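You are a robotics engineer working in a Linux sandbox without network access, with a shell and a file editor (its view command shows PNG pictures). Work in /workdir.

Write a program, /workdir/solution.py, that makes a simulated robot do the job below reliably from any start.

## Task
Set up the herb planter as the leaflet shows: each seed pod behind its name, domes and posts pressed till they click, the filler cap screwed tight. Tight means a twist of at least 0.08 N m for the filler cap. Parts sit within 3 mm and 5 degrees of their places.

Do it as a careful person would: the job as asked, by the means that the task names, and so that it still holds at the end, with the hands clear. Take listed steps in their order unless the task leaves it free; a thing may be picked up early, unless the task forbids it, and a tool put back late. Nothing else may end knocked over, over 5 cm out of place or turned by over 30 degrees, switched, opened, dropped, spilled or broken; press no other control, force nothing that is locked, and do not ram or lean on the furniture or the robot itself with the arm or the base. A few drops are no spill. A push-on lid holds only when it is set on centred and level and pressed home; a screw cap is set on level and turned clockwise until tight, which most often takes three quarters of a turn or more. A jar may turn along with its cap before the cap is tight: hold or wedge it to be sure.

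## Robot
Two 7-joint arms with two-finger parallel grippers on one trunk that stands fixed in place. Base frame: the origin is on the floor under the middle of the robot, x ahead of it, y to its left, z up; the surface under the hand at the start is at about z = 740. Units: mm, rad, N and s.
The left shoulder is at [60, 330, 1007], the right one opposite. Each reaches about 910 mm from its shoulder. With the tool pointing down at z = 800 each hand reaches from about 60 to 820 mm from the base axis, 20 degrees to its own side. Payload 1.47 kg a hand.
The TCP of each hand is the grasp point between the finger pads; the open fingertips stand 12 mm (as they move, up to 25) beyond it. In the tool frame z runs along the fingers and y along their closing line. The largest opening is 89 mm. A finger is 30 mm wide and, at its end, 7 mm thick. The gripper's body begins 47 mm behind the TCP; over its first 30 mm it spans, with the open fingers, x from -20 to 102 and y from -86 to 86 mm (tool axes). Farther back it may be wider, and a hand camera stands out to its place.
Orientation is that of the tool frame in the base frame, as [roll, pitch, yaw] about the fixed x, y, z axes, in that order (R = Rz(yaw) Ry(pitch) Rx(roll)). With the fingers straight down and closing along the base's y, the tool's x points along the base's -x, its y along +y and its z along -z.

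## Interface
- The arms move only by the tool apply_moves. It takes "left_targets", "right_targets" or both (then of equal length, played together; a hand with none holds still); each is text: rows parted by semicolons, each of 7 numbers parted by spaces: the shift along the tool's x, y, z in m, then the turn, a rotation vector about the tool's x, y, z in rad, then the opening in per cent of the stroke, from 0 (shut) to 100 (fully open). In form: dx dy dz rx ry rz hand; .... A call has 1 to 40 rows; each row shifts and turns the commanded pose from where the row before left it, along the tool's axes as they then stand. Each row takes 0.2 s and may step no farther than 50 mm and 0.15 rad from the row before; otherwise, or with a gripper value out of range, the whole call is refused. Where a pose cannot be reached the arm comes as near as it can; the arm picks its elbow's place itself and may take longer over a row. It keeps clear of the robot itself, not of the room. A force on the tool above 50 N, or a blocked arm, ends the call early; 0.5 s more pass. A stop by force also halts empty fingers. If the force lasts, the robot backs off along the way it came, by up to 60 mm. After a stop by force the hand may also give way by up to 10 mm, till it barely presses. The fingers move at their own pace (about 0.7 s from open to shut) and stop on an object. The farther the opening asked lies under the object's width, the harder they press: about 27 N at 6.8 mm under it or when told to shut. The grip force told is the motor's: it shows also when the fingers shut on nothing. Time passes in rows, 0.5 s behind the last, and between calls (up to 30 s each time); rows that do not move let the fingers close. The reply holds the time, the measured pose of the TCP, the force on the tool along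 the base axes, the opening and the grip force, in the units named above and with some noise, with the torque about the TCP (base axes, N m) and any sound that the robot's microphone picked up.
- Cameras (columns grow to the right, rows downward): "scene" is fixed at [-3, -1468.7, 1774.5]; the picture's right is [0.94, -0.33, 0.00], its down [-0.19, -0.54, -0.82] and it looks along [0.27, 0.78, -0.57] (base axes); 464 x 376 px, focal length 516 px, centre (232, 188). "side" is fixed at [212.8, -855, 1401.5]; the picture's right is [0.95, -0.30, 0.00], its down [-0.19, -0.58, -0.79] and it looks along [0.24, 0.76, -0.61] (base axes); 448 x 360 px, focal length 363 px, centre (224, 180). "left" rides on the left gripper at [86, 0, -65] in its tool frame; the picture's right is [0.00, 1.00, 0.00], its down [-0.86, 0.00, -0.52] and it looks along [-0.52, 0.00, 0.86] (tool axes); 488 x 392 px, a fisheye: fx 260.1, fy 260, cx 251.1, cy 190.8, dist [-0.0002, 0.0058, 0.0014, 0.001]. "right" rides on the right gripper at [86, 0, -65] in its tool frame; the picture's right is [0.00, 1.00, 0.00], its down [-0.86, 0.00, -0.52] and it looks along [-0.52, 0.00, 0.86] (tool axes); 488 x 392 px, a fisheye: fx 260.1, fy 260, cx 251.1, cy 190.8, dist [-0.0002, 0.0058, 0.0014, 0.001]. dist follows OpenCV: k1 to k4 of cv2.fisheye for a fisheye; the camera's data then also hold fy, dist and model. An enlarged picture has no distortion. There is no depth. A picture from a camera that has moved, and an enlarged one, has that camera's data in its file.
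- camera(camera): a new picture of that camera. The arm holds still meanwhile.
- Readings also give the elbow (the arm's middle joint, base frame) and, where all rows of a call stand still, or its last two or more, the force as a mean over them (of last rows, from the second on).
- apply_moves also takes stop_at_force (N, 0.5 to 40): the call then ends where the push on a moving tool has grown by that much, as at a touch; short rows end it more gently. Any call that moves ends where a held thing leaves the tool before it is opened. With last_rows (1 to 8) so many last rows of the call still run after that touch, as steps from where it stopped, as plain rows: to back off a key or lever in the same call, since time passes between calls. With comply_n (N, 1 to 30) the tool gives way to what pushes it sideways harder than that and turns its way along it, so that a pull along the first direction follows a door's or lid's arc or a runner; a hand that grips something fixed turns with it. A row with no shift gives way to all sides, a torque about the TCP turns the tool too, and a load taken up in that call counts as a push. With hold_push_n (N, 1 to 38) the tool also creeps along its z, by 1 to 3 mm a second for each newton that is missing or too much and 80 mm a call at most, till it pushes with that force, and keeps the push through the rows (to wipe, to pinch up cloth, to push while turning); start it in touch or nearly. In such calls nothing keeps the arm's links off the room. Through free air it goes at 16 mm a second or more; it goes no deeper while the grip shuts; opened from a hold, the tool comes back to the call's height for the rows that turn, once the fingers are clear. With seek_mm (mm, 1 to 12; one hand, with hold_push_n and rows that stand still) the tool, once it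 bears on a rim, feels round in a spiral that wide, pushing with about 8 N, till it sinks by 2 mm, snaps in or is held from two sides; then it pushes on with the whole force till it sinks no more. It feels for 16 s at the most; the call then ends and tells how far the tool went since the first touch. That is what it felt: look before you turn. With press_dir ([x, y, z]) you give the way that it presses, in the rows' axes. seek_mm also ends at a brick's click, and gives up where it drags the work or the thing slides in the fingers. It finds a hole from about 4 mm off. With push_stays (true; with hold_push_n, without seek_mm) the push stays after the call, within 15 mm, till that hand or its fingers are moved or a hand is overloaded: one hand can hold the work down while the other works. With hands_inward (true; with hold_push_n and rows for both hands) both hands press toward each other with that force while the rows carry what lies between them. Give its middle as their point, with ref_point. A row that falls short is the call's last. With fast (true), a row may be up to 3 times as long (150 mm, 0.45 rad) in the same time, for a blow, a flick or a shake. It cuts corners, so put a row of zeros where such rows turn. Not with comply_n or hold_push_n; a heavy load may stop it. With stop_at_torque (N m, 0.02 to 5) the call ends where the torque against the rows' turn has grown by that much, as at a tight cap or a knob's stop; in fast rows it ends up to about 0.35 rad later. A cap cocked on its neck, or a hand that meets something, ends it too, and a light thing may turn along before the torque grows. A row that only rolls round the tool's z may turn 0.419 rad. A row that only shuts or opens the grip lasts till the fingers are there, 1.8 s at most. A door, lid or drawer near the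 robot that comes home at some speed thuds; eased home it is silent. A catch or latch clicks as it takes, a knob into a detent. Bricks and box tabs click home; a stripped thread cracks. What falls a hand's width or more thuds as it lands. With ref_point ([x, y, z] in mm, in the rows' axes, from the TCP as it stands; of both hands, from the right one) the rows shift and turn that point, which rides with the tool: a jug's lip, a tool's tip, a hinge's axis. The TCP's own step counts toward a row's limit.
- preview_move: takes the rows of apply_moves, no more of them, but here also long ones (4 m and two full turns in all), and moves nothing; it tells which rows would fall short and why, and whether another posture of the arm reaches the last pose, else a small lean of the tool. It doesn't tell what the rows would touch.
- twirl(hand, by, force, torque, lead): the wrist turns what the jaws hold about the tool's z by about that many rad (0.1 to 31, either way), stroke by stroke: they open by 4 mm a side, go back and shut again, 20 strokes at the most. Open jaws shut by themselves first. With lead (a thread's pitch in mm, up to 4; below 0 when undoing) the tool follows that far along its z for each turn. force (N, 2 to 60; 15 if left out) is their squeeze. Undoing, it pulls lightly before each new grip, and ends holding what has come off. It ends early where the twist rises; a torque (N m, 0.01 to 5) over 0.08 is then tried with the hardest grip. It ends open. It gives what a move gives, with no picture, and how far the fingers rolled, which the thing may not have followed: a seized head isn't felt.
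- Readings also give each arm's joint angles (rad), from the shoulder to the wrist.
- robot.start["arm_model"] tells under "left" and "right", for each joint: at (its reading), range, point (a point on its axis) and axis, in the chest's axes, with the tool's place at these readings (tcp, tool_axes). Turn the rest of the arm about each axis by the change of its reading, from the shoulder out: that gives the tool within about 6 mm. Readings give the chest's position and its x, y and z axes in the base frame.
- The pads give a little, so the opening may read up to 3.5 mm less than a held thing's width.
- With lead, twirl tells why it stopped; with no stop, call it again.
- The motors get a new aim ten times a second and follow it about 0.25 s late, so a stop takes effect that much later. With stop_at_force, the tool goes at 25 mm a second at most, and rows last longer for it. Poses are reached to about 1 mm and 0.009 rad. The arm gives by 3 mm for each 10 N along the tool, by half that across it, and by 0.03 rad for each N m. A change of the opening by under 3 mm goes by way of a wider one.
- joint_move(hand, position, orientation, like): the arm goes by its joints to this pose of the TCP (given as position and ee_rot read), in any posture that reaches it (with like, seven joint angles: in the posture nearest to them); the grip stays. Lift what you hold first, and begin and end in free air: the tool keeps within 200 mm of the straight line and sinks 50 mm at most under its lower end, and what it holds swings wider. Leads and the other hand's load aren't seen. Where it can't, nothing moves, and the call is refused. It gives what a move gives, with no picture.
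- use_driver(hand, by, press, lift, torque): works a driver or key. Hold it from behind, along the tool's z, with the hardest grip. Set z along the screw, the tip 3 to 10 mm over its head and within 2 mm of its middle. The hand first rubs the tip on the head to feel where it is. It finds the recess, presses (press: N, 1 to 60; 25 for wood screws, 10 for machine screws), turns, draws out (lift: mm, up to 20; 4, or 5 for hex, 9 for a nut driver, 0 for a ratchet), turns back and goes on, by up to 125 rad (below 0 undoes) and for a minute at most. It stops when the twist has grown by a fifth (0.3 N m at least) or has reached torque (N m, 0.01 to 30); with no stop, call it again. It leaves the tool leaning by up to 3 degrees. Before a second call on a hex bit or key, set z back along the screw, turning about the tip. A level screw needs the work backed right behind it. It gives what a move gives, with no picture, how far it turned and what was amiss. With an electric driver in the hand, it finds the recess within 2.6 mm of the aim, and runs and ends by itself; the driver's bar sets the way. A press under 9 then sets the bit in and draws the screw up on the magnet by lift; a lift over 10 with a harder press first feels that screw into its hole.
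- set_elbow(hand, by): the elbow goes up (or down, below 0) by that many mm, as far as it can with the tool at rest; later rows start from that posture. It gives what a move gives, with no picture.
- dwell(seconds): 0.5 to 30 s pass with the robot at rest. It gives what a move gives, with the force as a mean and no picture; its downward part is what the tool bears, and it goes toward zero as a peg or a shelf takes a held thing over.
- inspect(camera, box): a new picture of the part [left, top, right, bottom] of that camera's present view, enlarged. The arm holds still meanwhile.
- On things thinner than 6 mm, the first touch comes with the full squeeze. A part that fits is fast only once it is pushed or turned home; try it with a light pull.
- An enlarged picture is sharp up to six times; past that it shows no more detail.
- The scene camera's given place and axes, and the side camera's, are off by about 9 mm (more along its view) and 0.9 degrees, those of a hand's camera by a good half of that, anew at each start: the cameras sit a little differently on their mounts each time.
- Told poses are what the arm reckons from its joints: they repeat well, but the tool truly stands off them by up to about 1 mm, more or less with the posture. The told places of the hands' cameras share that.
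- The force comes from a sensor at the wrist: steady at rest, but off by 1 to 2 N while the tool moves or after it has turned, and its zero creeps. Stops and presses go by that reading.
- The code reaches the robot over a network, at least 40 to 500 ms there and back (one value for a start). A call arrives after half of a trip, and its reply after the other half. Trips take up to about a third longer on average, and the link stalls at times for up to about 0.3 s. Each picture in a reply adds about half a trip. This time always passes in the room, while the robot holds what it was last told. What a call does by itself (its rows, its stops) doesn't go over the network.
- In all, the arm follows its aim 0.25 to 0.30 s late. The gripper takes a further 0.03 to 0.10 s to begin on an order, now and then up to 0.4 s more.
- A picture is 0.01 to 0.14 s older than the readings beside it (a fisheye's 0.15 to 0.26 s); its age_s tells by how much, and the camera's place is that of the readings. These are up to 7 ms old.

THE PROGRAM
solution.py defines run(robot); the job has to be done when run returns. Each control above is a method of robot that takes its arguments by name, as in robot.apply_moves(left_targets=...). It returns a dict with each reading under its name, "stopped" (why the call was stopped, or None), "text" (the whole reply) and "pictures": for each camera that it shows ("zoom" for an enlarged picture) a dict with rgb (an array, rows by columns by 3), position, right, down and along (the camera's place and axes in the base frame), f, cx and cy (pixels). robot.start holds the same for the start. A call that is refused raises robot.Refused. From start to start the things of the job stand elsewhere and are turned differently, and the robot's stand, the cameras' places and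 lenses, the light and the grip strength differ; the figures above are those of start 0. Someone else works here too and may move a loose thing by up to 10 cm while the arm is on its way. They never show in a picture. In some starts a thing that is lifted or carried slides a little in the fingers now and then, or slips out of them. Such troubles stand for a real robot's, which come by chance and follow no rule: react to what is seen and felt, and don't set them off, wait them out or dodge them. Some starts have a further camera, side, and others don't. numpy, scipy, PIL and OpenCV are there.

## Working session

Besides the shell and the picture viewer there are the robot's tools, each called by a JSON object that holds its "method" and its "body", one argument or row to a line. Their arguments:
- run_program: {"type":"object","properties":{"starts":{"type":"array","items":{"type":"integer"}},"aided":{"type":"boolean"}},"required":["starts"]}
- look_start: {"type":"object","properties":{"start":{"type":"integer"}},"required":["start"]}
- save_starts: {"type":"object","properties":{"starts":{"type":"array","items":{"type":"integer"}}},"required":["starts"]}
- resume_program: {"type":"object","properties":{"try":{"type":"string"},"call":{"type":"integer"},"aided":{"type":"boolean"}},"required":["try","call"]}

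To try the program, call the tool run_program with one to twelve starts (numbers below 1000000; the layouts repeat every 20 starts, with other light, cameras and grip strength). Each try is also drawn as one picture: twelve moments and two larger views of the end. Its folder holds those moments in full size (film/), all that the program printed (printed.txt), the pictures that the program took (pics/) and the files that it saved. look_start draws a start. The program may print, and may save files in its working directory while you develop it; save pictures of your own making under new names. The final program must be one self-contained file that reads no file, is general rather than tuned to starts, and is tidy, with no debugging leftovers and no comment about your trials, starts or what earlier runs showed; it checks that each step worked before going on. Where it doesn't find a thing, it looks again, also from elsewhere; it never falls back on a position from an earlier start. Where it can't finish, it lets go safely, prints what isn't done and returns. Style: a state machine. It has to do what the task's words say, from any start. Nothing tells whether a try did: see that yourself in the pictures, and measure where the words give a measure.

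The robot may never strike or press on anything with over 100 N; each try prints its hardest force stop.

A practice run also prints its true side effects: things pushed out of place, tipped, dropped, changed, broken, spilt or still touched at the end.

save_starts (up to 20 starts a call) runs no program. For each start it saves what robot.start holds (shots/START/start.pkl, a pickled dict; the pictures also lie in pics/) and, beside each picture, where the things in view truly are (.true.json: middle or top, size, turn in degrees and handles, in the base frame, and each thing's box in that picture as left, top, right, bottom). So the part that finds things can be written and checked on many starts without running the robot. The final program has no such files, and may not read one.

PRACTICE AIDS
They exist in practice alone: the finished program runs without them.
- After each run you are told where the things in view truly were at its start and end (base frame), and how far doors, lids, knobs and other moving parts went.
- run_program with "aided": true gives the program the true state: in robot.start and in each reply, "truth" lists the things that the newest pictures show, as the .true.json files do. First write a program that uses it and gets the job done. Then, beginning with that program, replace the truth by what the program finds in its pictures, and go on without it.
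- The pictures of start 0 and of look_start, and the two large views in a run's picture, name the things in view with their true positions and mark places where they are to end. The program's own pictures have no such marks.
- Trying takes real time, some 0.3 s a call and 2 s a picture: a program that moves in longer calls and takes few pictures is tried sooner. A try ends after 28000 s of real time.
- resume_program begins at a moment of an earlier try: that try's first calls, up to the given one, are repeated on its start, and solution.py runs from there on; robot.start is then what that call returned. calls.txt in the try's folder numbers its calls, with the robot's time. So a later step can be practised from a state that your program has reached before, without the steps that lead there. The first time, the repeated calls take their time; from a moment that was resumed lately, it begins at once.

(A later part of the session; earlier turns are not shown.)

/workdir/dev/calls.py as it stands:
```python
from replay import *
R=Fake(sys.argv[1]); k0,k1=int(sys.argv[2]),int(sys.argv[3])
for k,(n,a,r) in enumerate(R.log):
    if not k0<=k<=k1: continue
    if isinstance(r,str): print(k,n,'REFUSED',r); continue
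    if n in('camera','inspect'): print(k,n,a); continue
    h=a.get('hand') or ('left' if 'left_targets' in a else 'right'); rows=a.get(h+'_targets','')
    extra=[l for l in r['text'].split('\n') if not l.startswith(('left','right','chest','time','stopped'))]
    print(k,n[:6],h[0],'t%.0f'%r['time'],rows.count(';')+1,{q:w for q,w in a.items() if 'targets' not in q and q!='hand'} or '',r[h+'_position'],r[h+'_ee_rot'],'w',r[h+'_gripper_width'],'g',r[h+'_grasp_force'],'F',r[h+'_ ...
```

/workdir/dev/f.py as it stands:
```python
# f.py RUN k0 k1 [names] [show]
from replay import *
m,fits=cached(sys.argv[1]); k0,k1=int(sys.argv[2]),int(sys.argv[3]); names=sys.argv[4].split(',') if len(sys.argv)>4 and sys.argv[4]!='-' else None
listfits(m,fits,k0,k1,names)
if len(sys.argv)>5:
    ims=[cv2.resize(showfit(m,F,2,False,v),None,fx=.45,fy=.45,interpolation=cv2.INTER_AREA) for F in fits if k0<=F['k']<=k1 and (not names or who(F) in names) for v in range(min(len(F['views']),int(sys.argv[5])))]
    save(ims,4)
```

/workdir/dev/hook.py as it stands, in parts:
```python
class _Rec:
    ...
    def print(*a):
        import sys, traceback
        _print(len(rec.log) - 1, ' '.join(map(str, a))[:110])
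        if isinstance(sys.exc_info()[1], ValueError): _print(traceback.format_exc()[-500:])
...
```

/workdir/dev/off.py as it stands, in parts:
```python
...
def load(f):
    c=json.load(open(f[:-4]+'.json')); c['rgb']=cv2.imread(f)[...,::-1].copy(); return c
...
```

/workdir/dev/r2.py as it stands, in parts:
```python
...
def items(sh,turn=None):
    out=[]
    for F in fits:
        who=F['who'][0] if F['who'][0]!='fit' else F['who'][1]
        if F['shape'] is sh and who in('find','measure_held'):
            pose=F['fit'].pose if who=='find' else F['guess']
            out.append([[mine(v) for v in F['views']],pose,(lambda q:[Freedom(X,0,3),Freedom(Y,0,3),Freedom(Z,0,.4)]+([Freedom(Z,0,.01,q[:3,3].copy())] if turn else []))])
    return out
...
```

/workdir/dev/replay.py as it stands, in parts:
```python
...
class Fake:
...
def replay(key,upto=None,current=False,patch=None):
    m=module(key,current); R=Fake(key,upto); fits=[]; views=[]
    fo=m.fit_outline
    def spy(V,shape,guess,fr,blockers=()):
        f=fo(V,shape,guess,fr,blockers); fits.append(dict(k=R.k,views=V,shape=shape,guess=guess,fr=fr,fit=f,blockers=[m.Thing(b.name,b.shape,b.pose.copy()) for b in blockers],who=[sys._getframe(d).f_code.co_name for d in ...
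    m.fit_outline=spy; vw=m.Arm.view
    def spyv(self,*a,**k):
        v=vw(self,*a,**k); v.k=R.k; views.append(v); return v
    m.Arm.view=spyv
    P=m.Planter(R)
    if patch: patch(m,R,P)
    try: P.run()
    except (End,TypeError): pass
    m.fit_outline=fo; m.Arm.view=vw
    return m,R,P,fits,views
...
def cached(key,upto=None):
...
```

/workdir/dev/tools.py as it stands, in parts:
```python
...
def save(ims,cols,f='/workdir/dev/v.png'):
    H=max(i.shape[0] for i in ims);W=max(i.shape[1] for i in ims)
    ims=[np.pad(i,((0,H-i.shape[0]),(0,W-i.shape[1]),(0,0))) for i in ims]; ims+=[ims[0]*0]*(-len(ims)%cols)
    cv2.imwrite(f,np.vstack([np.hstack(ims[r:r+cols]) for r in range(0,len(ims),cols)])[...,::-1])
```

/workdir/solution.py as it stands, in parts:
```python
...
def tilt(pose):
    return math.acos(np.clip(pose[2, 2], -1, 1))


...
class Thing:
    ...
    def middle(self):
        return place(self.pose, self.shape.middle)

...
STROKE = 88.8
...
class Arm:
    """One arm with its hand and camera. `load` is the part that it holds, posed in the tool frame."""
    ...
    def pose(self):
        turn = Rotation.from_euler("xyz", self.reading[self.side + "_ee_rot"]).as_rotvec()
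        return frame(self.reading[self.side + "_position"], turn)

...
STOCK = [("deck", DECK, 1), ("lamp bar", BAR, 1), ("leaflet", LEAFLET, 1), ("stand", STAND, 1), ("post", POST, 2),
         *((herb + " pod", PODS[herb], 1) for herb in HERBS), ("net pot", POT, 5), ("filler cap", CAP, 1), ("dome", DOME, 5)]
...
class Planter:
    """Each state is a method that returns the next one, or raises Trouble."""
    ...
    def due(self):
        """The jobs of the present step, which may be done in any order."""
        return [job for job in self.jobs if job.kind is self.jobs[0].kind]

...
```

```bash
cd /workdir/dev && cat > inject.py <<'E'


# ---- test only: fewer parts, and each is let go once on its way
import numpy as _np
_state = {}
_list_jobs = list_jobs
def list_jobs(herbs):
    jobs = _list_jobs(herbs); r = _state['rng']
    slots = sorted(r.choice(5, 2, replace=False))
    cap, deck, pots, pods, domes, rest = jobs[0], jobs[1], jobs[2:7], jobs[7:12], jobs[12:17], jobs[17:]
    small = [g[i] for g in (pots, pods, domes) for i in slots]
    _state['todo'] = list(DROPS[_state['seed'] % len(DROPS)])
    print('drops', _state['todo'])
    t = _state['todo']
    return ([cap] if 'cap' in t else []) + ([deck] if {'deck', 'pot', 'pod', 'dome'} & set(t) else []) + \
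        [j for j in small if {'pot': {'pot', 'pod', 'dome'}, 'pod': {'pod'}, 'dome': {'dome'}}[j.name.split()[-1]] & set(t)] + (rest if {'post', 'bar'} & set(t) else [])
_call = Arm.call
def _dropping(self, control, **a):
    key = self.side + '_targets'
    if control == 'apply_moves' and self.load and self.opening == 0 and 'stop_at_force' not in a:
        kind = self.load.name.split()[-1]
        if _state.get('load') is not self.load:
            _state['load'] = self.load
            _state['left'] = int(_state['rng'].integers(3, 17)) if kind in _state['todo'] and not _state.get('again') else 10 ** 6
        rows = a[key].split('; ')
        if _state['left'] <= len(rows):
            n = _state['left']; _state['left'] = 10 ** 6; _state['todo'].remove(kind); _state['again'] = True
            wide = 100 * min((self.width + 6) / STROKE, 1)
            rows = [row if k < n - 1 else row.rsplit(' ', 1)[0] + ' %.1f' % wide for k, row in enumerate(rows[:n + 1])]
            _call(self, control, **{key: '; '.join(rows)})
            _call(self, control, **{key: '0 0 0 0 0 0 0'})
            return 'let go %s at %s' % (kind, self.pose[:3, 3].round())
        _state['left'] -= len(rows)
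    return _call(self, control, **a)
Arm.call = _dropping
_tick = Planter.tick_off
def _tick_off(self, job, part):
    if _state.get('again'): print('seated', job.name)
    _state['again'] = False; _tick(self, job, part)
Planter.tick_off = _tick_off
_give_up = Planter.give_up
def _skip(self):
    _give_up(self)
    if not self.scene or any(arm.load for arm in self.arms): return None
    gone = [self.plan.job if self.plan else self.due()[0]]
    for job in self.jobs:
        if job.base in gone or (job.name == 'lamp bar' and gone[0].name == 'post'): gone.append(job)
    self.jobs = [job for job in self.jobs if job not in gone]; self.setbacks = 0; self.plan = None; _state['again'] = False
    name = gone[0].name
    STOCK[:] = [(n, s, c - (n == name)) for n, s, c in STOCK]
    return self.choose
Planter.give_up = _skip
_choose = Planter.choose
def choose(self):
    s = _choose(self)
    p = self.plan
    if p and (_state.get('again') or p.aside or p.next_grip is not None):
        print('plan', p.job.name, p.arm.side, p.part.middle.round(), 'tilt %.2f' % tilt(p.part.pose), 'merit %.0f' % p.merit, 'aside' * p.aside, 'over' * (p.next_grip is not None))
    return s
Planter.choose = choose
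_init = Planter.__init__
def _init2(self, robot):
    _state['seed'] = int(robot.start['pictures']['left']['rgb'].sum()); _state['rng'] = _np.random.default_rng(_state['seed']); _state['todo'] = []
    _init(self, robot)
Planter.__init__ = _init2
PATIENCE = 5
E
cat > mki.sh <<'E'
# mki.sh DROPS [run call]
cd /workdir/dev; (cat src/*.py; echo "DROPS = $1"; cat inject.py hook.py) > ../solution.py
if [ -n "$2" ]; then echo "RESUME = ('$2', $3)" >> ../solution.py; else echo "RESUME = None" >> ../solution.py; fi
python -m py_compile ../solution.py
E
sed -i 's/\[:110\]/[:100]/' hook.py
sh mki.sh "[['pot','pot','pod','pod'],['cap','dome','dome'],['deck','post','post','bar']]"
```

```text
(no output)
```

{"method": "run_program", "body": {
  "starts": [20,21,22,23,24,25,26,27],
  "aided": true
}}

```text
start 20: the program ran to its end; ended at 697 s after 268 calls; force stops 0; side effects: none; picture: runs/017_start20/film.png
truly, at the start (base frame, mm): planter tank middle [476.0, -36.0, 775.0], turned -81.0 degrees; planting deck middle [340.0, -79.0, 748.0], turned -89.0 degrees; net pot middle [347.0, 351.0, 767.0], turned -176.0 degrees; basil seed pod middle [646.0, -313.0, 772.0], turned -74.0 degrees; net pot middle [473.0, 366.0, 767.0], turned -14.0 degrees; sage seed pod middle [559.0, -279.0, 772.0], turned -101.0 degrees; net pot middle [392.0, 207.0, 767.0], turned 179.0 degrees; thyme seed pod middle [580.0, -422.0, 772.0], turned -99.0 degrees; net pot middle [739.0, 267.0, 767.0], turned 35.0 degrees; mint seed pod middle [518.0, -364.0, 772.0], turned -112.0 degrees; net pot middle [468.0, 228.0, 767.0], turned -25.0 degrees; chives seed pod middle [538.0, -468.0, 772.0], turned -92.0 degrees; lamp bar middle [616.0, -45.0, 750.0], turned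 -84.0 degrees; grow dome middle [341.0, -300.0, 755.0], turned -100.0 degrees; grow dome middle [337.0, -383.0, 755.0], turned -96.0 degrees; grow dome middle [482.0, -527.0, 755.0], turned -74.0 degrees
truly, at the end (base frame, mm): planter tank middle [475.0, -36.0, 775.0], turned -82.0 degrees; planting deck middle [455.0, -40.0, 802.0], turned -82.0 degrees; net pot middle [456.0, -39.0, 795.0], turned 112.0 degrees; basil seed pod middle [646.0, -313.0, 772.0], turned -74.0 degrees; net pot middle [473.0, 366.0, 767.0], turned -14.0 degrees; sage seed pod middle [559.0, -279.0, 772.0], turned -101.0 degrees; net pot middle [474.0, -158.0, 795.0], turned 156.0 degrees; thyme seed pod middle [580.0, -422.0, 772.0], turned -99.0 degrees; net pot middle [739.0, 267.0, 767.0], turned 35.0 degrees; mint seed pod middle [518.0, -364.0, 772.0], turned -112.0 degrees; net pot middle [468.0, 228.0, 767.0], turned -25.0 degrees; chives seed pod middle [538.0, -468.0, 772.0], turned -92.0 degrees; lamp bar middle [616.0, -45.0, 750.0], turned -84.0 degrees; grow dome middle [456.0, -39.0, 828.0], turned -34.0 degrees; grow dome middle [388.0, -207.0, 755.0], turned -46.0 degrees; grow dome middle [474.0, -158.0, 828.0], turned -51.0 degrees
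30 drops ['cap', 'dome', 'dome']
40 carry (filler cap): let go cap at [ 527. -144.  869.]
70 plan filler cap right [ 497. -204.  808.] tilt 0.01 merit 17  
86 seated filler cap
150 carry (dome): let go dome at [ 413. -164.  889.]
188 plan dome right [ 341. -299.  756.] tilt 0.00 merit 27  
203 seated dome
213 pick (dome): let go dome at [ 427. -381.  839.]
251 plan dome right [ 482. -526.  756.] tilt 0.00 merit 26  
266 seated dome
268 The planter is set up.
real 1146 cpu 110 calls 269

start 21: the program ran to its end; ended at 891 s after 394 calls; force stops 0; side effects: herbs seed sage on the floor; picture: runs/017_start21/film.png
truly, at the start (base frame, mm): planter tank middle [520.0, 39.0, 775.0], turned -94.0 degrees; planting deck middle [391.0, 18.0, 748.0], turned -92.0 degrees; net pot middle [401.0, 259.0, 767.0], turned 44.0 degrees; basil seed pod middle [720.0, -214.0, 772.0], turned -83.0 degrees; net pot middle [400.0, 410.0, 767.0], turned -67.0 degrees; sage seed pod middle [638.0, -230.0, 772.0], turned -109.0 degrees; net pot middle [478.0, 275.0, 767.0], turned -105.0 degrees; thyme seed pod middle [669.0, -326.0, 772.0], turned -67.0 degrees; net pot middle [626.0, 434.0, 767.0], turned 122.0 degrees; mint seed pod middle [653.0, -280.0, 772.0], turned -91.0 degrees; net pot middle [499.0, 397.0, 767.0], turned -121.0 degrees; chives seed pod middle [605.0, -353.0, 772.0], turned -86.0 degrees; lamp bar middle [644.0, -4.0, 750.0], turned 92.0 degrees; grow dome middle [403.0, -194.0, 755.0], turned 83.0 degrees; grow dome middle [407.0, -271.0, 755.0], turned 0.0 degrees; grow dome middle [404.0, -393.0, 755.0], turned -72.0 degrees
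truly, at the end (base frame, mm): planter tank middle [519.0, 39.0, 775.0], turned -94.0 degrees; planting deck middle [499.0, 41.0, 802.0], turned -94.0 degrees; net pot middle [431.0, 397.0, 758.0], turned -35.0 degrees; basil seed pod middle [720.0, -214.0, 772.0], turned -83.0 degrees; net pot middle [503.0, 102.0, 795.0], turned -72.0 degrees; sage seed pod middle [183.0, -176.0, 31.0], turned 150.0 degrees; net pot middle [478.0, 275.0, 767.0], turned -105.0 degrees; thyme seed pod middle [669.0, -326.0, 772.0], turned -67.0 degrees; net pot middle [494.0, -18.0, 795.0], turned 120.0 degrees; mint seed pod middle [495.0, -18.0, 802.0], turned 9.0 degrees; net pot middle [499.0, 397.0, 767.0], turned -121.0 degrees; chives seed pod middle [605.0, -353.0, 772.0], turned -86.0 degrees; lamp bar middle [644.0, -4.0, 750.0], turned 92.0 degrees; grow dome middle [403.0, -194.0, 755.0], turned 83.0 degrees; grow dome middle [407.0, -271.0, 755.0], turned 0.0 degrees; grow dome middle [404.0, -393.0, 755.0], turned -72.0 degrees
28 drops ['pot', 'pot', 'pod', 'pod']
59 carry (net pot): let go pot at [504. 100. 897.]
97 plan net pot right [492. 132. 837.] tilt 0.00 merit 27  
114 seated net pot
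124 carry (net pot): let go pot at [428. 180. 916.]
154 plan net pot left [626. 434. 767.] tilt 0.00 merit 26  
169 seated net pot
180 carry (sage pod): let go pod at [ 600. -135.  912.]
210 plan mint pod right [ 653. -280.  771.] tilt 0.00 merit 26  
225 seated mint pod
225 plan sage pod right [ 559. -172.  753.] tilt 1.49 merit -43  over
228 pick (sage pod): the hand met something
259 plan sage pod right [ 559. -172.  753.] tilt 1.48 merit -41  over
268 offer (sage pod): let go pod at [486. -59. 969.]
289 choose: not found: sage pod
308 choose: not found: sage pod
346 choose: not found: sage pod
390 choose: no hand can take: sage pod
394 Not done: sage pod
394 The planter is set up.
real 1386 cpu 124 calls 395

start 22: the program ran to its end; ended at 1495 s after 547 calls; force stops 0; side effects: none; picture: runs/017_start22/film.png
truly, at the start (base frame, mm): planter tank middle [540.0, -29.0, 775.0], turned -89.0 degrees; planting deck middle [407.0, -74.0, 748.0], turned -89.0 degrees; net pot middle [569.0, 220.0, 767.0], turned 111.0 degrees; basil seed pod middle [652.0, -314.0, 772.0], turned -100.0 degrees; net pot middle [426.0, 358.0, 767.0], turned 2.0 degrees; sage seed pod middle [594.0, -300.0, 772.0], turned -5.0 degrees; net pot middle [394.0, 269.0, 767.0], turned -76.0 degrees; thyme seed pod middle [748.0, -363.0, 772.0], turned -86.0 degrees; net pot middle [641.0, 361.0, 767.0], turned -49.0 degrees; mint seed pod middle [637.0, -392.0, 772.0], turned -107.0 degrees; net pot middle [421.0, 170.0, 767.0], turned 110.0 degrees; chives seed pod middle [610.0, -450.0, 772.0], turned -95.0 degrees; lamp bar middle [648.0, -41.0, 750.0], turned -93.0 degrees; grow dome middle [425.0, -279.0, 755.0], turned 83.0 degrees; grow dome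 middle [426.0, -393.0, 755.0], turned -98.0 degrees; grow dome middle [425.0, -463.0, 755.0], turned -80.0 degrees
truly, at the end (base frame, mm): planter tank middle [540.0, -29.0, 775.0], turned -89.0 degrees; planting deck middle [520.0, -30.0, 802.0], turned -89.0 degrees; net pot middle [521.0, -30.0, 795.0], turned 68.0 degrees; basil seed pod middle [652.0, -314.0, 772.0], turned -100.0 degrees; net pot middle [426.0, 358.0, 767.0], turned 2.0 degrees; sage seed pod middle [594.0, -300.0, 772.0], turned -5.0 degrees; net pot middle [394.0, 269.0, 767.0], turned -76.0 degrees; thyme seed pod middle [748.0, -363.0, 772.0], turned -86.0 degrees; net pot middle [641.0, 361.0, 767.0], turned -49.0 degrees; mint seed pod middle [637.0, -392.0, 772.0], turned -107.0 degrees; net pot middle [518.0, 90.0, 795.0], turned 109.0 degrees; chives seed pod middle [610.0, -450.0, 772.0], turned -94.0 degrees; lamp bar middle [648.0, -41.0, 750.0], turned -93.0 degrees; grow dome middle [521.0, -30.0, 828.0], turned 85.0 degrees; grow dome middle [390.0, -10.0, 755.0], turned -122.0 degrees; grow dome middle [518.0, 90.0, 828.0], turned 22.0 degrees
28 drops ['cap', 'dome', 'dome']
39 carry (filler cap): let go cap at [ 552. -344.  864.]
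69 plan filler cap right [ 574. -513.  749.] tilt 3.13 merit -39 aside 
109 plan filler cap right [ 490. -519.  749.] tilt 3.14 merit -38 aside 
146 plan filler cap right [ 410. -551.  749.] tilt 3.14 merit -38 aside 
186 plan filler cap right [ 520. -500.  749.] tilt 3.14 merit -38 aside 
225 plan filler cap right [ 379. -550.  749.] tilt 3.14 merit -38 aside 
241 Not done: filler cap, deck, net pot, net pot, dome, dome
303 pick (dome): let go dome at [ 522. -396.  840.]
352 plan dome right [ 426. -463.  756.] tilt 0.00 merit 26  
367 seated dome
376 carry (dome): let go dome at [520. -31. 880.]
433 plan dome left [505. -94. 825.] tilt 0.06 merit 21  
445 align (dome): the net pot is not where it was
457 align (dome): the net pot is not where it was
469 align (dome): the net pot is not where it was
529 plan dome right [ 425. -280.  756.] tilt 0.00 merit 26  
546 seated dome
547 The planter is set up.
real 2195 cpu 271 calls 548

start 23: the program ran to its end; ended at 546 s after 264 calls; force stops 0; side effects: none; picture: runs/017_start23/film.png
truly, at the start (base frame, mm): planter tank middle [555.0, -120.0, 775.0], turned -91.0 degrees; planting deck middle [439.0, -151.0, 748.0], turned -86.0 degrees; net pot middle [577.0, 293.0, 767.0], turned -2.0 degrees; basil seed pod middle [586.0, -388.0, 772.0], turned -103.0 degrees; net pot middle [466.0, 317.0, 767.0], turned 77.0 degrees; sage seed pod middle [620.0, -341.0, 772.0], turned -86.0 degrees; net pot middle [506.0, 177.0, 767.0], turned 125.0 degrees; thyme seed pod middle [768.0, -455.0, 772.0], turned -4.0 degrees; net pot middle [680.0, 338.0, 767.0], turned 25.0 degrees; mint seed pod middle [699.0, -392.0, 772.0], turned -58.0 degrees; net pot middle [747.0, 260.0, 767.0], turned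 -160.0 degrees; chives seed pod middle [629.0, -491.0, 772.0], turned -78.0 degrees; lamp bar middle [699.0, -103.0, 750.0], turned 94.0 degrees; grow dome middle [431.0, -378.0, 755.0], turned -91.0 degrees; grow dome middle [456.0, -446.0, 755.0], turned 13.0 degrees; grow dome middle [520.0, -576.0, 755.0], turned -82.0 degrees
truly, at the end (base frame, mm): planter tank middle [555.0, -120.0, 775.0], turned -91.0 degrees; planting deck middle [535.0, -119.0, 802.0], turned -91.0 degrees; net pot middle [536.0, -119.0, 795.0], turned -110.0 degrees; basil seed pod middle [586.0, -388.0, 772.0], turned -103.0 degrees; net pot middle [466.0, 317.0, 767.0], turned 77.0 degrees; sage seed pod middle [620.0, -341.0, 772.0], turned -86.0 degrees; net pot middle [534.0, -179.0, 795.0], turned 124.0 degrees; thyme seed pod middle [535.0, -120.0, 802.0], turned 94.0 degrees; net pot middle [680.0, 338.0, 767.0], turned 36.0 degrees; mint seed pod middle [534.0, -180.0, 802.0], turned 5.0 degrees; net pot middle [747.0, 260.0, 767.0], turned -160.0 degrees; chives seed pod middle [629.0, -491.0, 772.0], turned -78.0 degrees; lamp bar middle [699.0, -103.0, 750.0], turned 94.0 degrees; grow dome middle [431.0, -378.0, 755.0], turned -91.0 degrees; grow dome middle [456.0, -446.0, 755.0], turned 13.0 degrees; grow dome middle [520.0, -576.0, 755.0], turned -82.0 degrees
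31 drops ['pot', 'pot', 'pod', 'pod']
61 carry (net pot): let go pot at [ 680.  338. 1017.]
93 plan net pot left [577. 293. 767.] tilt 0.00 merit 26  
108 seated net pot
119 carry (net pot): let go pot at [517.  58. 917.]
151 plan net pot right [514. 111. 767.] tilt 0.00 merit 26  
168 seated net pot
177 carry (mint pod): let go pod at [ 534. -179.  922.]
208 seated mint pod
217 carry (thyme pod): let go pod at [ 556. -156.  957.]
248 plan thyme pod right [ 597. -209.  832.] tilt 0.00 merit 26  
263 seated thyme pod
264 The planter is set up.
real 910 cpu 78 calls 265

start 24: the program ran to its end; ended at 820 s after 332 calls; force stops 0; side effects: none; picture: runs/017_start24/film.png
truly, at the start (base frame, mm): planter tank middle [519.0, -118.0, 775.0], turned -95.0 degrees; planting deck middle [391.0, -77.0, 748.0], turned -86.0 degrees; net pot middle [322.0, 257.0, 767.0], turned 101.0 degrees; basil seed pod middle [715.0, -368.0, 772.0], turned 81.0 degrees; net pot middle [421.0, 237.0, 767.0], turned -50.0 degrees; sage seed pod middle [598.0, -350.0, 772.0], turned -86.0 degrees; net pot middle [445.0, 126.0, 767.0], turned 0.0 degrees; thyme seed pod middle [661.0, -438.0, 772.0], turned 40.0 degrees; net pot middle [538.0, 157.0, 767.0], turned -167.0 degrees; mint seed pod middle [584.0, -421.0, 772.0], turned -91.0 degrees; net pot middle [782.0, 257.0, 767.0], turned 154.0 degrees; chives seed pod middle [664.0, -493.0, 772.0], turned -54.0 degrees; lamp bar middle [641.0, -105.0, 750.0], turned -89.0 degrees; grow dome middle [388.0, -369.0, 755.0], turned -96.0 degrees; grow dome middle [447.0, -436.0, 755.0], turned -93.0 degrees; grow dome middle [380.0, -531.0, 755.0], turned -62.0 degrees
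truly, at the end (base frame, mm): planter tank middle [519.0, -118.0, 775.0], turned -95.0 degrees; planting deck middle [499.0, -116.0, 802.0], turned -95.0 degrees; net pot middle [322.0, 257.0, 767.0], turned 101.0 degrees; basil seed pod middle [715.0, -368.0, 772.0], turned 81.0 degrees; net pot middle [421.0, 237.0, 767.0], turned -50.0 degrees; sage seed pod middle [598.0, -350.0, 772.0], turned -86.0 degrees; net pot middle [494.0, -175.0, 795.0], turned 3.0 degrees; thyme seed pod middle [661.0, -438.0, 772.0], turned 40.0 degrees; net pot middle [489.0, -235.0, 795.0], turned -177.0 degrees; mint seed pod middle [584.0, -421.0, 772.0], turned -91.0 degrees; net pot middle [782.0, 257.0, 767.0], turned 154.0 degrees; chives seed pod middle [664.0, -493.0, 772.0], turned -54.0 degrees; lamp bar middle [641.0, -105.0, 750.0], turned -89.0 degrees; grow dome middle [489.0, -235.0, 828.0], turned -55.0 degrees; grow dome middle [456.0, -385.0, 755.0], turned -78.0 degrees; grow dome middle [382.0, -536.0, 755.0], turned -64.0 degrees
31 drops ['cap', 'dome', 'dome']
41 carry (filler cap): let go cap at [ 544. -235.  868.]
72 plan filler cap right [ 545. -280.  807.] tilt 0.02 merit 14  
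88 seated filler cap
117 pick (net pot): the fingers shut to 0 mm
188 carry (dome): let go dome at [ 456. -378.  888.]
235 plan dome right [ 528. -430.  755.] tilt 0.00 merit 26  
250 seated dome
259 carry (dome): let go dome at [ 379. -531.  913.]
314 plan dome right [ 388. -371.  755.] tilt 0.00 merit 22  
331 seated dome
332 The planter is set up.
real 1288 cpu 144 calls 333

start 25: the program ran to its end; ended at 977 s after 387 calls; force stops 0; side effects: none; picture: runs/017_start25/film.png
truly, at the start (base frame, mm): planter tank middle [559.0, -65.0, 775.0], turned -89.0 degrees; planting deck middle [434.0, -91.0, 748.0], turned -89.0 degrees; net pot middle [444.0, 187.0, 767.0], turned 139.0 degrees; basil seed pod middle [771.0, -319.0, 772.0], turned -72.0 degrees; net pot middle [471.0, 265.0, 767.0], turned -85.0 degrees; sage seed pod middle [683.0, -305.0, 772.0], turned -100.0 degrees; net pot middle [803.0, 299.0, 767.0], turned -39.0 degrees; thyme seed pod middle [800.0, -370.0, 772.0], turned -152.0 degrees; net pot middle [552.0, 264.0, 767.0], turned -179.0 degrees; mint seed pod middle [730.0, -367.0, 772.0], turned 2.0 degrees; net pot middle [561.0, 189.0, 767.0], turned -104.0 degrees; chives seed pod middle [656.0, -355.0, 772.0], turned -71.0 degrees; lamp bar middle [714.0, -79.0, 750.0], turned -95.0 degrees; grow dome middle [451.0, -316.0, 755.0], turned -92.0 degrees; grow dome middle [460.0, -383.0, 755.0], turned -90.0 degrees; grow dome middle [440.0, -464.0, 755.0], turned 42.0 degrees
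truly, at the end (base frame, mm): planter tank middle [559.0, -65.0, 775.0], turned -89.0 degrees; planting deck middle [539.0, -66.0, 802.0], turned -89.0 degrees; net pot middle [444.0, 187.0, 767.0], turned 139.0 degrees; basil seed pod middle [771.0, -319.0, 772.0], turned -72.0 degrees; net pot middle [471.0, 265.0, 767.0], turned -85.0 degrees; sage seed pod middle [683.0, -305.0, 772.0], turned -100.0 degrees; net pot middle [803.0, 299.0, 767.0], turned -39.0 degrees; thyme seed pod middle [800.0, -370.0, 772.0], turned -152.0 degrees; net pot middle [552.0, 264.0, 767.0], turned -179.0 degrees; mint seed pod middle [730.0, -367.0, 772.0], turned 2.0 degrees; net pot middle [561.0, 189.0, 767.0], turned -104.0 degrees; chives seed pod middle [656.0, -355.0, 772.0], turned -71.0 degrees; lamp bar middle [714.0, -79.0, 750.0], turned -95.0 degrees; grow dome middle [451.0, -316.0, 755.0], turned -92.0 degrees; grow dome middle [460.0, -383.0, 755.0], turned -90.0 degrees; grow dome middle [440.0, -464.0, 755.0], turned 42.0 degrees
30 drops ['deck', 'post', 'post', 'bar']
39 carry (deck): let go deck at [538. -66. 858.]
61 plan deck left [431. -78. 749.] tilt 0.00 merit 23  
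82 seated deck
93 carry (post): let go post at [ 700.  291. 1034.]
114 plan post left [705. 236. 834.] tilt 0.00 merit 15  
130 seated post
138 pick (post): let go post at [704. 292. 973.]
188 plan post left [565.  -3. 801.] tilt 1.57 merit -65  over
195 pick (post): the hand met something
243 plan post right [ 578. -105.  800.] tilt 1.58 merit -70  over
245 find (post): it is not where it was
295 choose: not found: post
324 plan post left [552.  26. 800.] tilt 1.53 merit -71  over
328 find (post): it is not where it was
376 plan post right [ 578. -125.  799.] tilt 1.58 merit -76  over
381 pick (post): the hand met something
387 Not done: post, lamp bar
387 The planter is set up.
real 1462 cpu 165 calls 388

start 26: the program ran to its end; ended at 1200 s after 490 calls; force stops 0; side effects: none; picture: runs/017_start26/film.png
truly, at the start (base frame, mm): planter tank middle [431.0, -18.0, 775.0], turned -84.0 degrees; planting deck middle [309.0, -46.0, 748.0], turned -92.0 degrees; net pot middle [373.0, 245.0, 767.0], turned -69.0 degrees; basil seed pod middle [645.0, -275.0, 772.0], turned -119.0 degrees; net pot middle [469.0, 296.0, 767.0], turned -91.0 degrees; sage seed pod middle [527.0, -249.0, 772.0], turned -70.0 degrees; net pot middle [479.0, 459.0, 767.0], turned -9.0 degrees; thyme seed pod middle [617.0, -344.0, 772.0], turned -107.0 degrees; net pot middle [555.0, 370.0, 767.0], turned 91.0 degrees; mint seed pod middle [564.0, -304.0, 772.0], turned -105.0 degrees; net pot middle [732.0, 257.0, 767.0], turned 79.0 degrees; chives seed pod middle [504.0, -412.0, 772.0], turned -17.0 degrees; lamp bar middle [587.0, -13.0, 750.0], turned -89.0 degrees; grow dome middle [314.0, -265.0, 755.0], turned -87.0 degrees; grow dome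 middle [363.0, -343.0, 755.0], turned -110.0 degrees; grow dome middle [372.0, -433.0, 755.0], turned -23.0 degrees
truly, at the end (base frame, mm): planter tank middle [432.0, -18.0, 775.0], turned -84.0 degrees; planting deck middle [337.0, -42.0, 748.0], turned -82.0 degrees; net pot middle [373.0, 245.0, 767.0], turned -69.0 degrees; basil seed pod middle [645.0, -275.0, 772.0], turned -119.0 degrees; net pot middle [469.0, 296.0, 767.0], turned -91.0 degrees; sage seed pod middle [527.0, -249.0, 772.0], turned -70.0 degrees; net pot middle [479.0, 459.0, 767.0], turned -9.0 degrees; thyme seed pod middle [617.0, -344.0, 772.0], turned -107.0 degrees; net pot middle [555.0, 370.0, 767.0], turned 91.0 degrees; mint seed pod middle [564.0, -304.0, 772.0], turned -105.0 degrees; net pot middle [732.0, 257.0, 767.0], turned 79.0 degrees; chives seed pod middle [504.0, -412.0, 772.0], turned -17.0 degrees; lamp bar middle [587.0, -13.0, 750.0], turned -90.0 degrees; grow dome middle [314.0, -265.0, 755.0], turned -87.0 degrees; grow dome middle [363.0, -343.0, 755.0], turned -110.0 degrees; grow dome middle [372.0, -433.0, 755.0], turned -23.0 degrees
30 drops ['deck', 'post', 'post', 'bar']
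39 carry (deck): let go deck at [376. -28. 862.]
61 plan deck left [337. -41. 748.] tilt 0.00 merit -90  
65 pick (deck): the hand met something
87 plan deck left [337. -42. 748.] tilt 0.00 merit -90  
92 pick (deck): the hand met something
113 plan deck right [337. -41. 748.] tilt 0.00 merit -90  
116 pick (deck): the hand met something
138 plan deck left [337. -41. 748.] tilt 0.00 merit -90  
141 pick (deck): the hand met something
163 plan deck right [338. -42. 748.] tilt 0.00 merit -90  
166 pick (deck): the hand met something
171 Not done: deck, post, post, lamp bar
180 carry (post): let go post at [530. 127. 995.]
229 plan post left [558. 301. 833.] tilt 0.00 merit 25  
246 seated post
246 choose: not found: post
292 plan post left [ 444. -123.  800.] tilt 1.54 merit -76  over
299 pick (post): the hand met something
348 choose: not found: post
393 choose: not found: post
440 choose: not found: post
487 choose: not found: post
490 Not done: post, lamp bar
490 The planter is set up.
real 1702 cpu 196 calls 491

start 27: the program ran to its end; ended at 1059 s after 452 calls; force stops 0; side effects: herbs dome1 is still touched; picture: runs/017_start27/film.png
truly, at the start (base frame, mm): planter tank middle [521.0, -5.0, 775.0], turned -93.0 degrees; planting deck middle [395.0, -30.0, 748.0], turned -96.0 degrees; net pot middle [399.0, 270.0, 767.0], turned -63.0 degrees; basil seed pod middle [666.0, -230.0, 772.0], turned -98.0 degrees; net pot middle [597.0, 380.0, 767.0], turned 58.0 degrees; sage seed pod middle [582.0, -232.0, 772.0], turned -72.0 degrees; net pot middle [776.0, 235.0, 767.0], turned 169.0 degrees; thyme seed pod middle [716.0, -287.0, 772.0], turned -114.0 degrees; net pot middle [485.0, 451.0, 767.0], turned -19.0 degrees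; mint seed pod middle [583.0, -284.0, 772.0], turned -100.0 degrees; net pot middle [558.0, 248.0, 767.0], turned 82.0 degrees; chives seed pod middle [609.0, -353.0, 772.0], turned -107.0 degrees; lamp bar middle [641.0, -3.0, 750.0], turned -88.0 degrees; grow dome middle [381.0, -269.0, 755.0], turned -5.0 degrees; grow dome middle [413.0, -342.0, 755.0], turned -79.0 degrees; grow dome middle [426.0, -466.0, 755.0], turned -72.0 degrees
truly, at the end (base frame, mm): planter tank middle [521.0, -5.0, 775.0], turned -93.0 degrees; planting deck middle [500.0, -3.0, 802.0], turned -93.0 degrees; net pot middle [503.0, 58.0, 795.0], turned -98.0 degrees; basil seed pod middle [666.0, -230.0, 772.0], turned -98.0 degrees; net pot middle [597.0, 380.0, 767.0], turned 58.0 degrees; sage seed pod middle [582.0, -232.0, 772.0], turned -72.0 degrees; net pot middle [776.0, 235.0, 767.0], turned 169.0 degrees; thyme seed pod middle [716.0, -287.0, 772.0], turned -114.0 degrees; net pot middle [506.0, 117.0, 795.0], turned -100.0 degrees; mint seed pod middle [583.0, -284.0, 772.0], turned -100.0 degrees; net pot middle [558.0, 248.0, 767.0], turned 82.0 degrees; chives seed pod middle [609.0, -353.0, 772.0], turned -107.0 degrees; lamp bar middle [641.0, -3.0, 750.0], turned -88.0 degrees; grow dome middle [503.0, 58.0, 828.0], turned 112.0 degrees; grow dome middle [90.0, -60.0, 155.0], turned -131.0 degrees; grow dome middle [426.0, -466.0, 755.0], turned -72.0 degrees
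29 drops ['cap', 'dome', 'dome']
39 carry (filler cap): let go cap at [ 535. -280.  852.]
69 plan filler cap right [ 582. -400.  749.] tilt 3.14 merit -38 aside 
109 plan filler cap right [ 501. -420.  749.] tilt 3.14 merit -38 aside 
146 plan filler cap right [ 580. -450.  749.] tilt 3.14 merit -38 aside 
185 plan filler cap right [ 511. -419.  749.] tilt 3.14 merit -38 aside 
225 plan filler cap right [ 560. -480.  749.] tilt 3.14 merit -38 aside 
242 Not done: filler cap, deck, net pot, net pot, dome, dome
303 carry (dome): let go dome at [ 382. -268.  890.]
351 plan dome right [ 510. -325.  756.] tilt 0.00 merit 27  
366 seated dome
375 carry (dome): let go dome at [476. -62. 914.]
434 plan dome right [ 381. -268.  756.] tilt 0.00 merit 26  
451 seated dome
452 The planter is set up.
real 1677 cpu 220 calls 453
```

```bash
cd /workdir/dev && python calls.py 017_start21 226 228 | cut -c1-200;python calls.py 017_start21 260 268 | cut -c1-150; python - <<'E'
import pickle
L=pickle.load(open('/workdir/runs/017_start21/log.pkl','rb'))
for k in (227,261):
    for t in L[k][2]['truth']:
        if 'sage' in str(t) or 'tank' in str(t): print(k,t)
E
cat > sh.py <<'E'
# sh.py RUN k,k,k ... raw pictures
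from replay import *
ims=[]
for a in range(1,len(sys.argv),2):
    R=Fake(sys.argv[a])
    for k in map(int,sys.argv[a+1].split(',')):
        while R.log[k][0] not in('camera','inspect'): k+=1
        im=R.log[k][2]['pictures'][R.log[k][1]['camera'] if R.log[k][0]=='camera' else 'zoom']['rgb']; im=cv2.resize(im,(int(330*im.shape[1]/im.shape[0]),330),interpolation=cv2.INTER_AREA)[:,:410].copy()
        im=np.uint8(255*(im/255.)**.8); cv2.putText(im,'%s %d'%(sys.argv[a][-2:],k),(3,14),0,.5,(255,255,0),1,cv2.LINE_AA); ims.append(im)
save(ims,4)
E
python sh.py 017_start21 227,261 017_start22 435,444,445 017_start25 190,245 017_start26 63
```

```text
226 apply_ r t512 14  [577.0, -176.5, 839.6] [3.142, 0.34, -0.232] w 39.7 g 0.0 F [0.1, -0.2, 0.1] Tz -0.01  
227 inspect {'camera': 'right', 'box': [165, 85, 321, 241]}
228 apply_ r t515 6 {'stop_at_force': 5} [576.6, -175.7, 816.8] [3.142, 0.34, -0.232] w 39.7 g 0.0 F [0.1, -0.3, -0.3] Tz -0.01 stopped in row 5 (right hand): the force on the tool changed by as much 
260 apply_ r t592 15  [577.3, -175.9, 839.7] [3.14, 0.352, -0.232] w 39.1 g 0.1 F [-0.3, 0.0, 0.0] Tz 0.0  
261 inspect {'camera': 'right', 'box': [165, 83, 321, 240]}
262 apply_ r t594 6 {'stop_at_force': 5} [577.2, -175.7, 801.0] [3.14, 0.352, -0.232] w 39.1 g 0.0 F [0.0, -0.1, 0.1] Tz -0.01  
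263 apply_ r t596 2  [577.4, -175.8, 801.4] [3.14, 0.352, -0.232] w 39.1 g 0.2 F [-0.1, -0.1, -0.1] Tz -0.01  
264 apply_ r t598 9 {'stop_at_force': 5} [576.9, -176.4, 771.9] [3.14, 0.352, -0.232] w 39.1 g 0.1 F [0.2, 0.1, 0.0] Tz 0.01  
265 apply_ r t600 2  [576.9, -176.4, 771.9] [3.14, 0.352, -0.232] w 24.5 g 27.9 F [0.2, 0.2, 0.0] Tz 0.02  
266 apply_ r t601 4  [576.8, -176.1, 840.1] [3.14, 0.352, -0.232] w 24.5 g 27.6 F [-0.1, 0.4, -0.4] Tz 0.02  
267 apply_ r t605 13  [486.3, -59.1, 969.2] [-3.135, 1.164, -1.114] w 30.1 g 0.0 F [-0.3, -0.1, -0.1] Tz -0.05  ['heard: thud']
268 apply_ r t606 1  [486.0, -59.4, 968.7] [-3.136, 1.164, -1.119] w 0.0 g 21.9 F [0.1, 0.1, 0.0] Tz 0.01  ['heard: thud']
227 {'name': 'planter tank', 'centre': [520.0, 39.0, 775.0], 'size': [372.0, 110.0, 70.0], 'yaw': -94.0, 'tilt': 0, 'foot_top_z': [740.0, 810.0]}
227 {'name': 'sage seed pod', 'centre': [559.0, -171.0, 752.0], 'size': [27.0, 27.0, 63.0], 'yaw': -106.0, 'tilt': 85, 'foot_top_z': [732.0, 773.0]}
261 {'name': 'planter tank', 'centre': [519.0, 39.0, 775.0], 'size': [372.0, 110.0, 70.0], 'yaw': -94.0, 'tilt': 0, 'foot_top_z': [740.0, 810.0]}
261 {'name': 'sage seed pod', 'centre': [559.0, -171.0, 752.0], 'size': [27.0, 27.0, 63.0], 'yaw': -106.0, 'tilt': 85, 'foot_top_z': [732.0, 773.0]}
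```

View /workdir/dev/v.png

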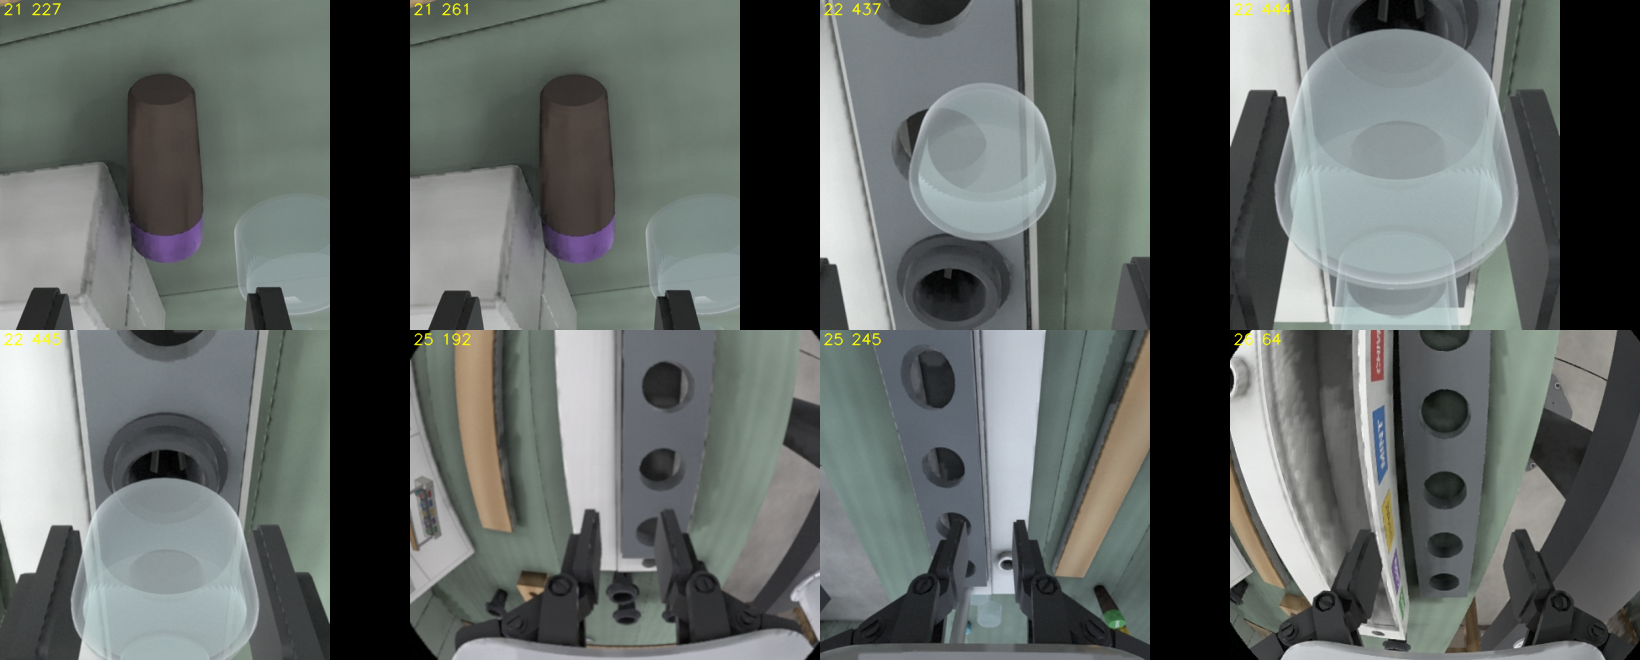

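```bash
cd /workdir/dev && cat > tr.py <<'E'
import pickle,sys
def truth(run,k,pat):
    L=pickle.load(open('/workdir/runs/%s/log.pkl'%run,'rb')); out={}
    for j in range(max(k-12,0),min(k+1,len(L))):
        r=L[j][2]
        if isinstance(r,dict):
            for t in r.get('truth',[]):
                if pat in t['name']: out[(t['name'],tuple(round(c/3) for c in t['centre']))]=(j,t['centre'],t['yaw'],t.get('tilt'))
    for n,v in out.items(): print(run,n[0],v)
if __name__=='__main__':
    for a in range(1,len(sys.argv),3): truth(sys.argv[a],int(sys.argv[a+1]),sys.argv[a+2])
E
python tr.py 017_start25 180 post 017_start25 110 post 017_start26 292 post 017_start26 225 post 017_start25 0 "" | cut -c1-120; python f.py 017_start22 444 446 - 1 | cut -c1-120
```

```text
017_start25 planter tank (0, [559.0, -65.0, 775.0], -89.0, 0)
017_start25 planting deck (0, [434.0, -91.0, 748.0], -89.0, 0)
017_start25 net pot (0, [444.0, 187.0, 767.0], 139.0, 0)
017_start25 basil seed pod (0, [771.0, -319.0, 772.0], -72.0, 0)
017_start25 net pot (0, [471.0, 265.0, 767.0], -85.0, 0)
017_start25 sage seed pod (0, [683.0, -305.0, 772.0], -100.0, 0)
017_start25 net pot (0, [803.0, 299.0, 767.0], -39.0, 0)
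017_start25 thyme seed pod (0, [800.0, -370.0, 772.0], -152.0, 0)
017_start25 net pot (0, [552.0, 264.0, 767.0], -179.0, 0)
017_start25 mint seed pod (0, [730.0, -367.0, 772.0], 2.0, 0)
017_start25 net pot (0, [561.0, 189.0, 767.0], -104.0, 0)
017_start25 chives seed pod (0, [656.0, -355.0, 772.0], -71.0, 0)
017_start25 lamp bar (0, [714.0, -79.0, 750.0], -95.0, 0)
017_start25 grow dome (0, [451.0, -316.0, 755.0], -92.0, 0)
017_start25 grow dome (0, [460.0, -383.0, 755.0], -90.0, 0)
017_start25 grow dome (0, [440.0, -464.0, 755.0], 42.0, 0)Traceback (most recent call last):
  File "/workdir/dev/f.py", line 7, in <module>
    save(ims,4)
    ~~~~^^^^^^^
  File "/workdir/dev/tools.py", line 25, in save
    H=max(i.shape[0] for i in ims);W=max(i.shape[1] for i in ims)
ValueError: max() iterable argument is empty
```

View /workdir/dev/v.png

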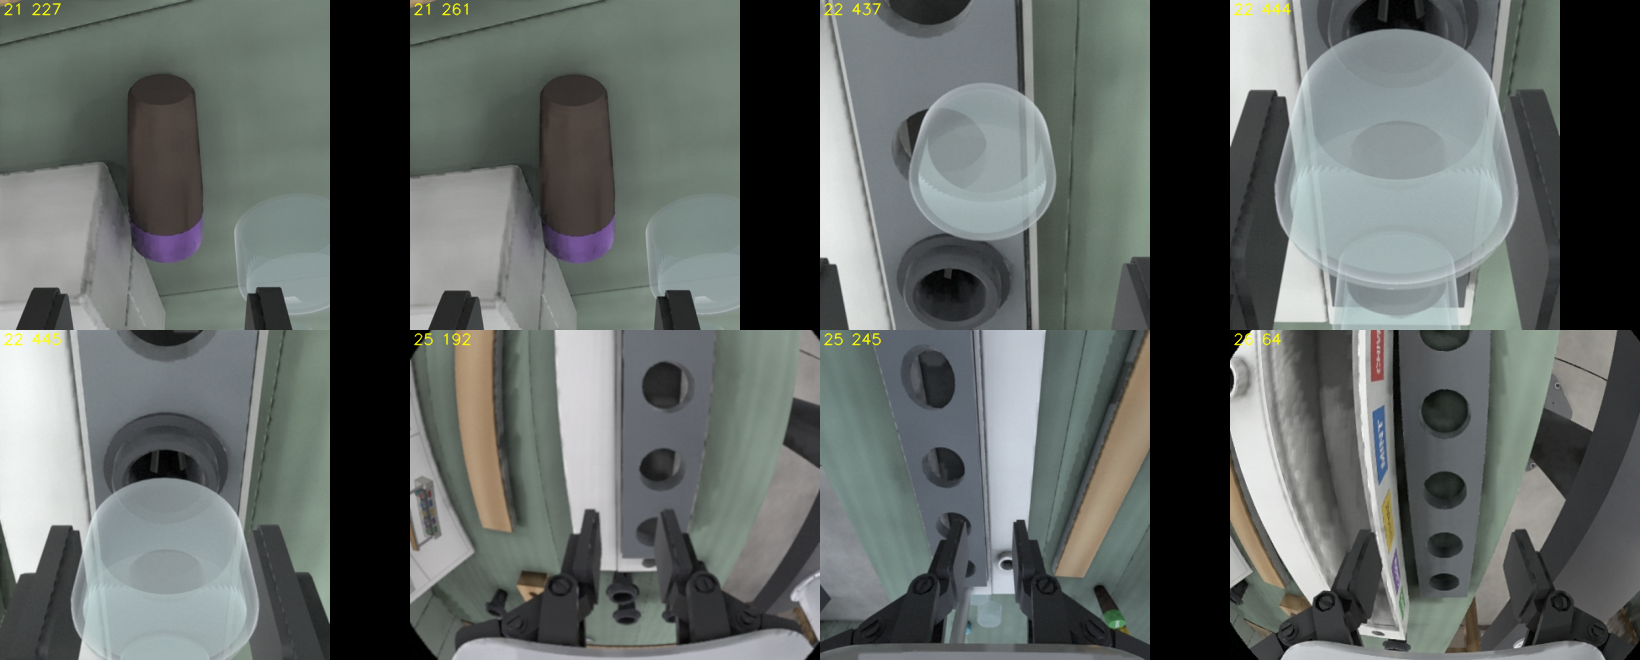

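```bash
cd /workdir/dev && ls ../runs/017_start25/film | head -20; python - <<'E'
from replay import *
m,fits=cached('017_start22'); print(len(fits),fits[-1]['k'])
ims=[]
for r in ('017_start25','017_start26'):
    f=sorted(glob.glob(f'/workdir/runs/{r}/film/*.png'))
    ims+=[cv2.resize(cv2.imread(x)[...,::-1],(800,640)) for x in f[-1:]]
save(ims,2)
E
```

```text
00_0s.png
01_41s.png
02_85s.png
03_121s.png
04_157s.png
05_228s.png
06_289s.png
07_414s.png
08_528s.png
09_753s.png
10_881s.png
11_977s.png
420 250
```

View /workdir/dev/v.png

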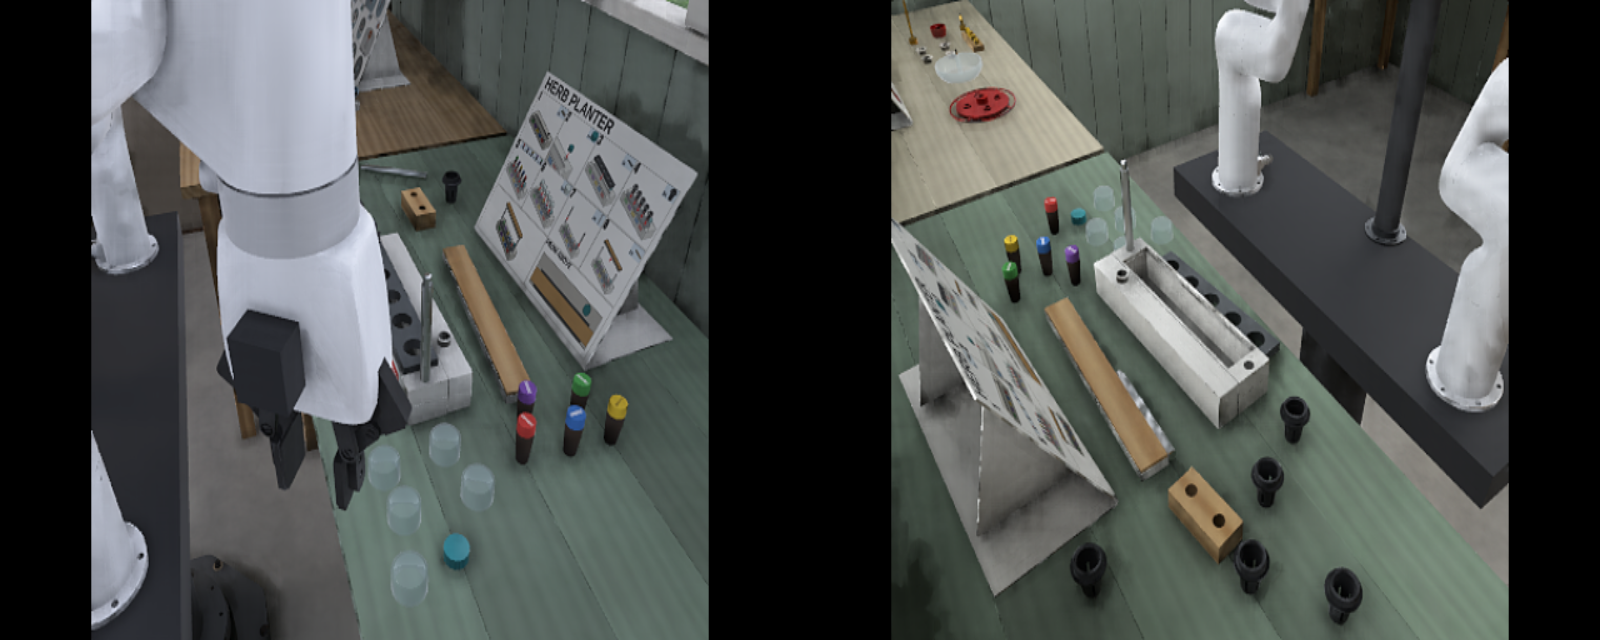

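```bash
cd /workdir/dev && rm ../runs/017*/fits.pkl; sed -i 's/except (End,TypeError): pass/except End: pass/' replay.py && python - <<'E' 2>&1 | tail -8 | cut -c1-200
from replay import *
m,R,P,fits,views=replay('017_start22',300)
E
```

```text
    try: P.run()
         ~~~~~^^
  File "/workdir/runs/017_start22/solution.py", line 1422, in run
    state = state()
  File "/workdir/runs/017_start22/solution.py", line 1656, in watch
    seen.append(fit_outline(views, thing.shape, thing.pose, freedoms, (body, other), play=0.45))
                ~~~~~~~~~~~^^^^^^^^^^^^^^^^^^^^^^^^^^^^^^^^^^^^^^^^^^^^^^^^^^^^^^^^^^^^^^^^^^^^
TypeError: replay.<locals>.spy() got an unexpected keyword argument 'play'
```

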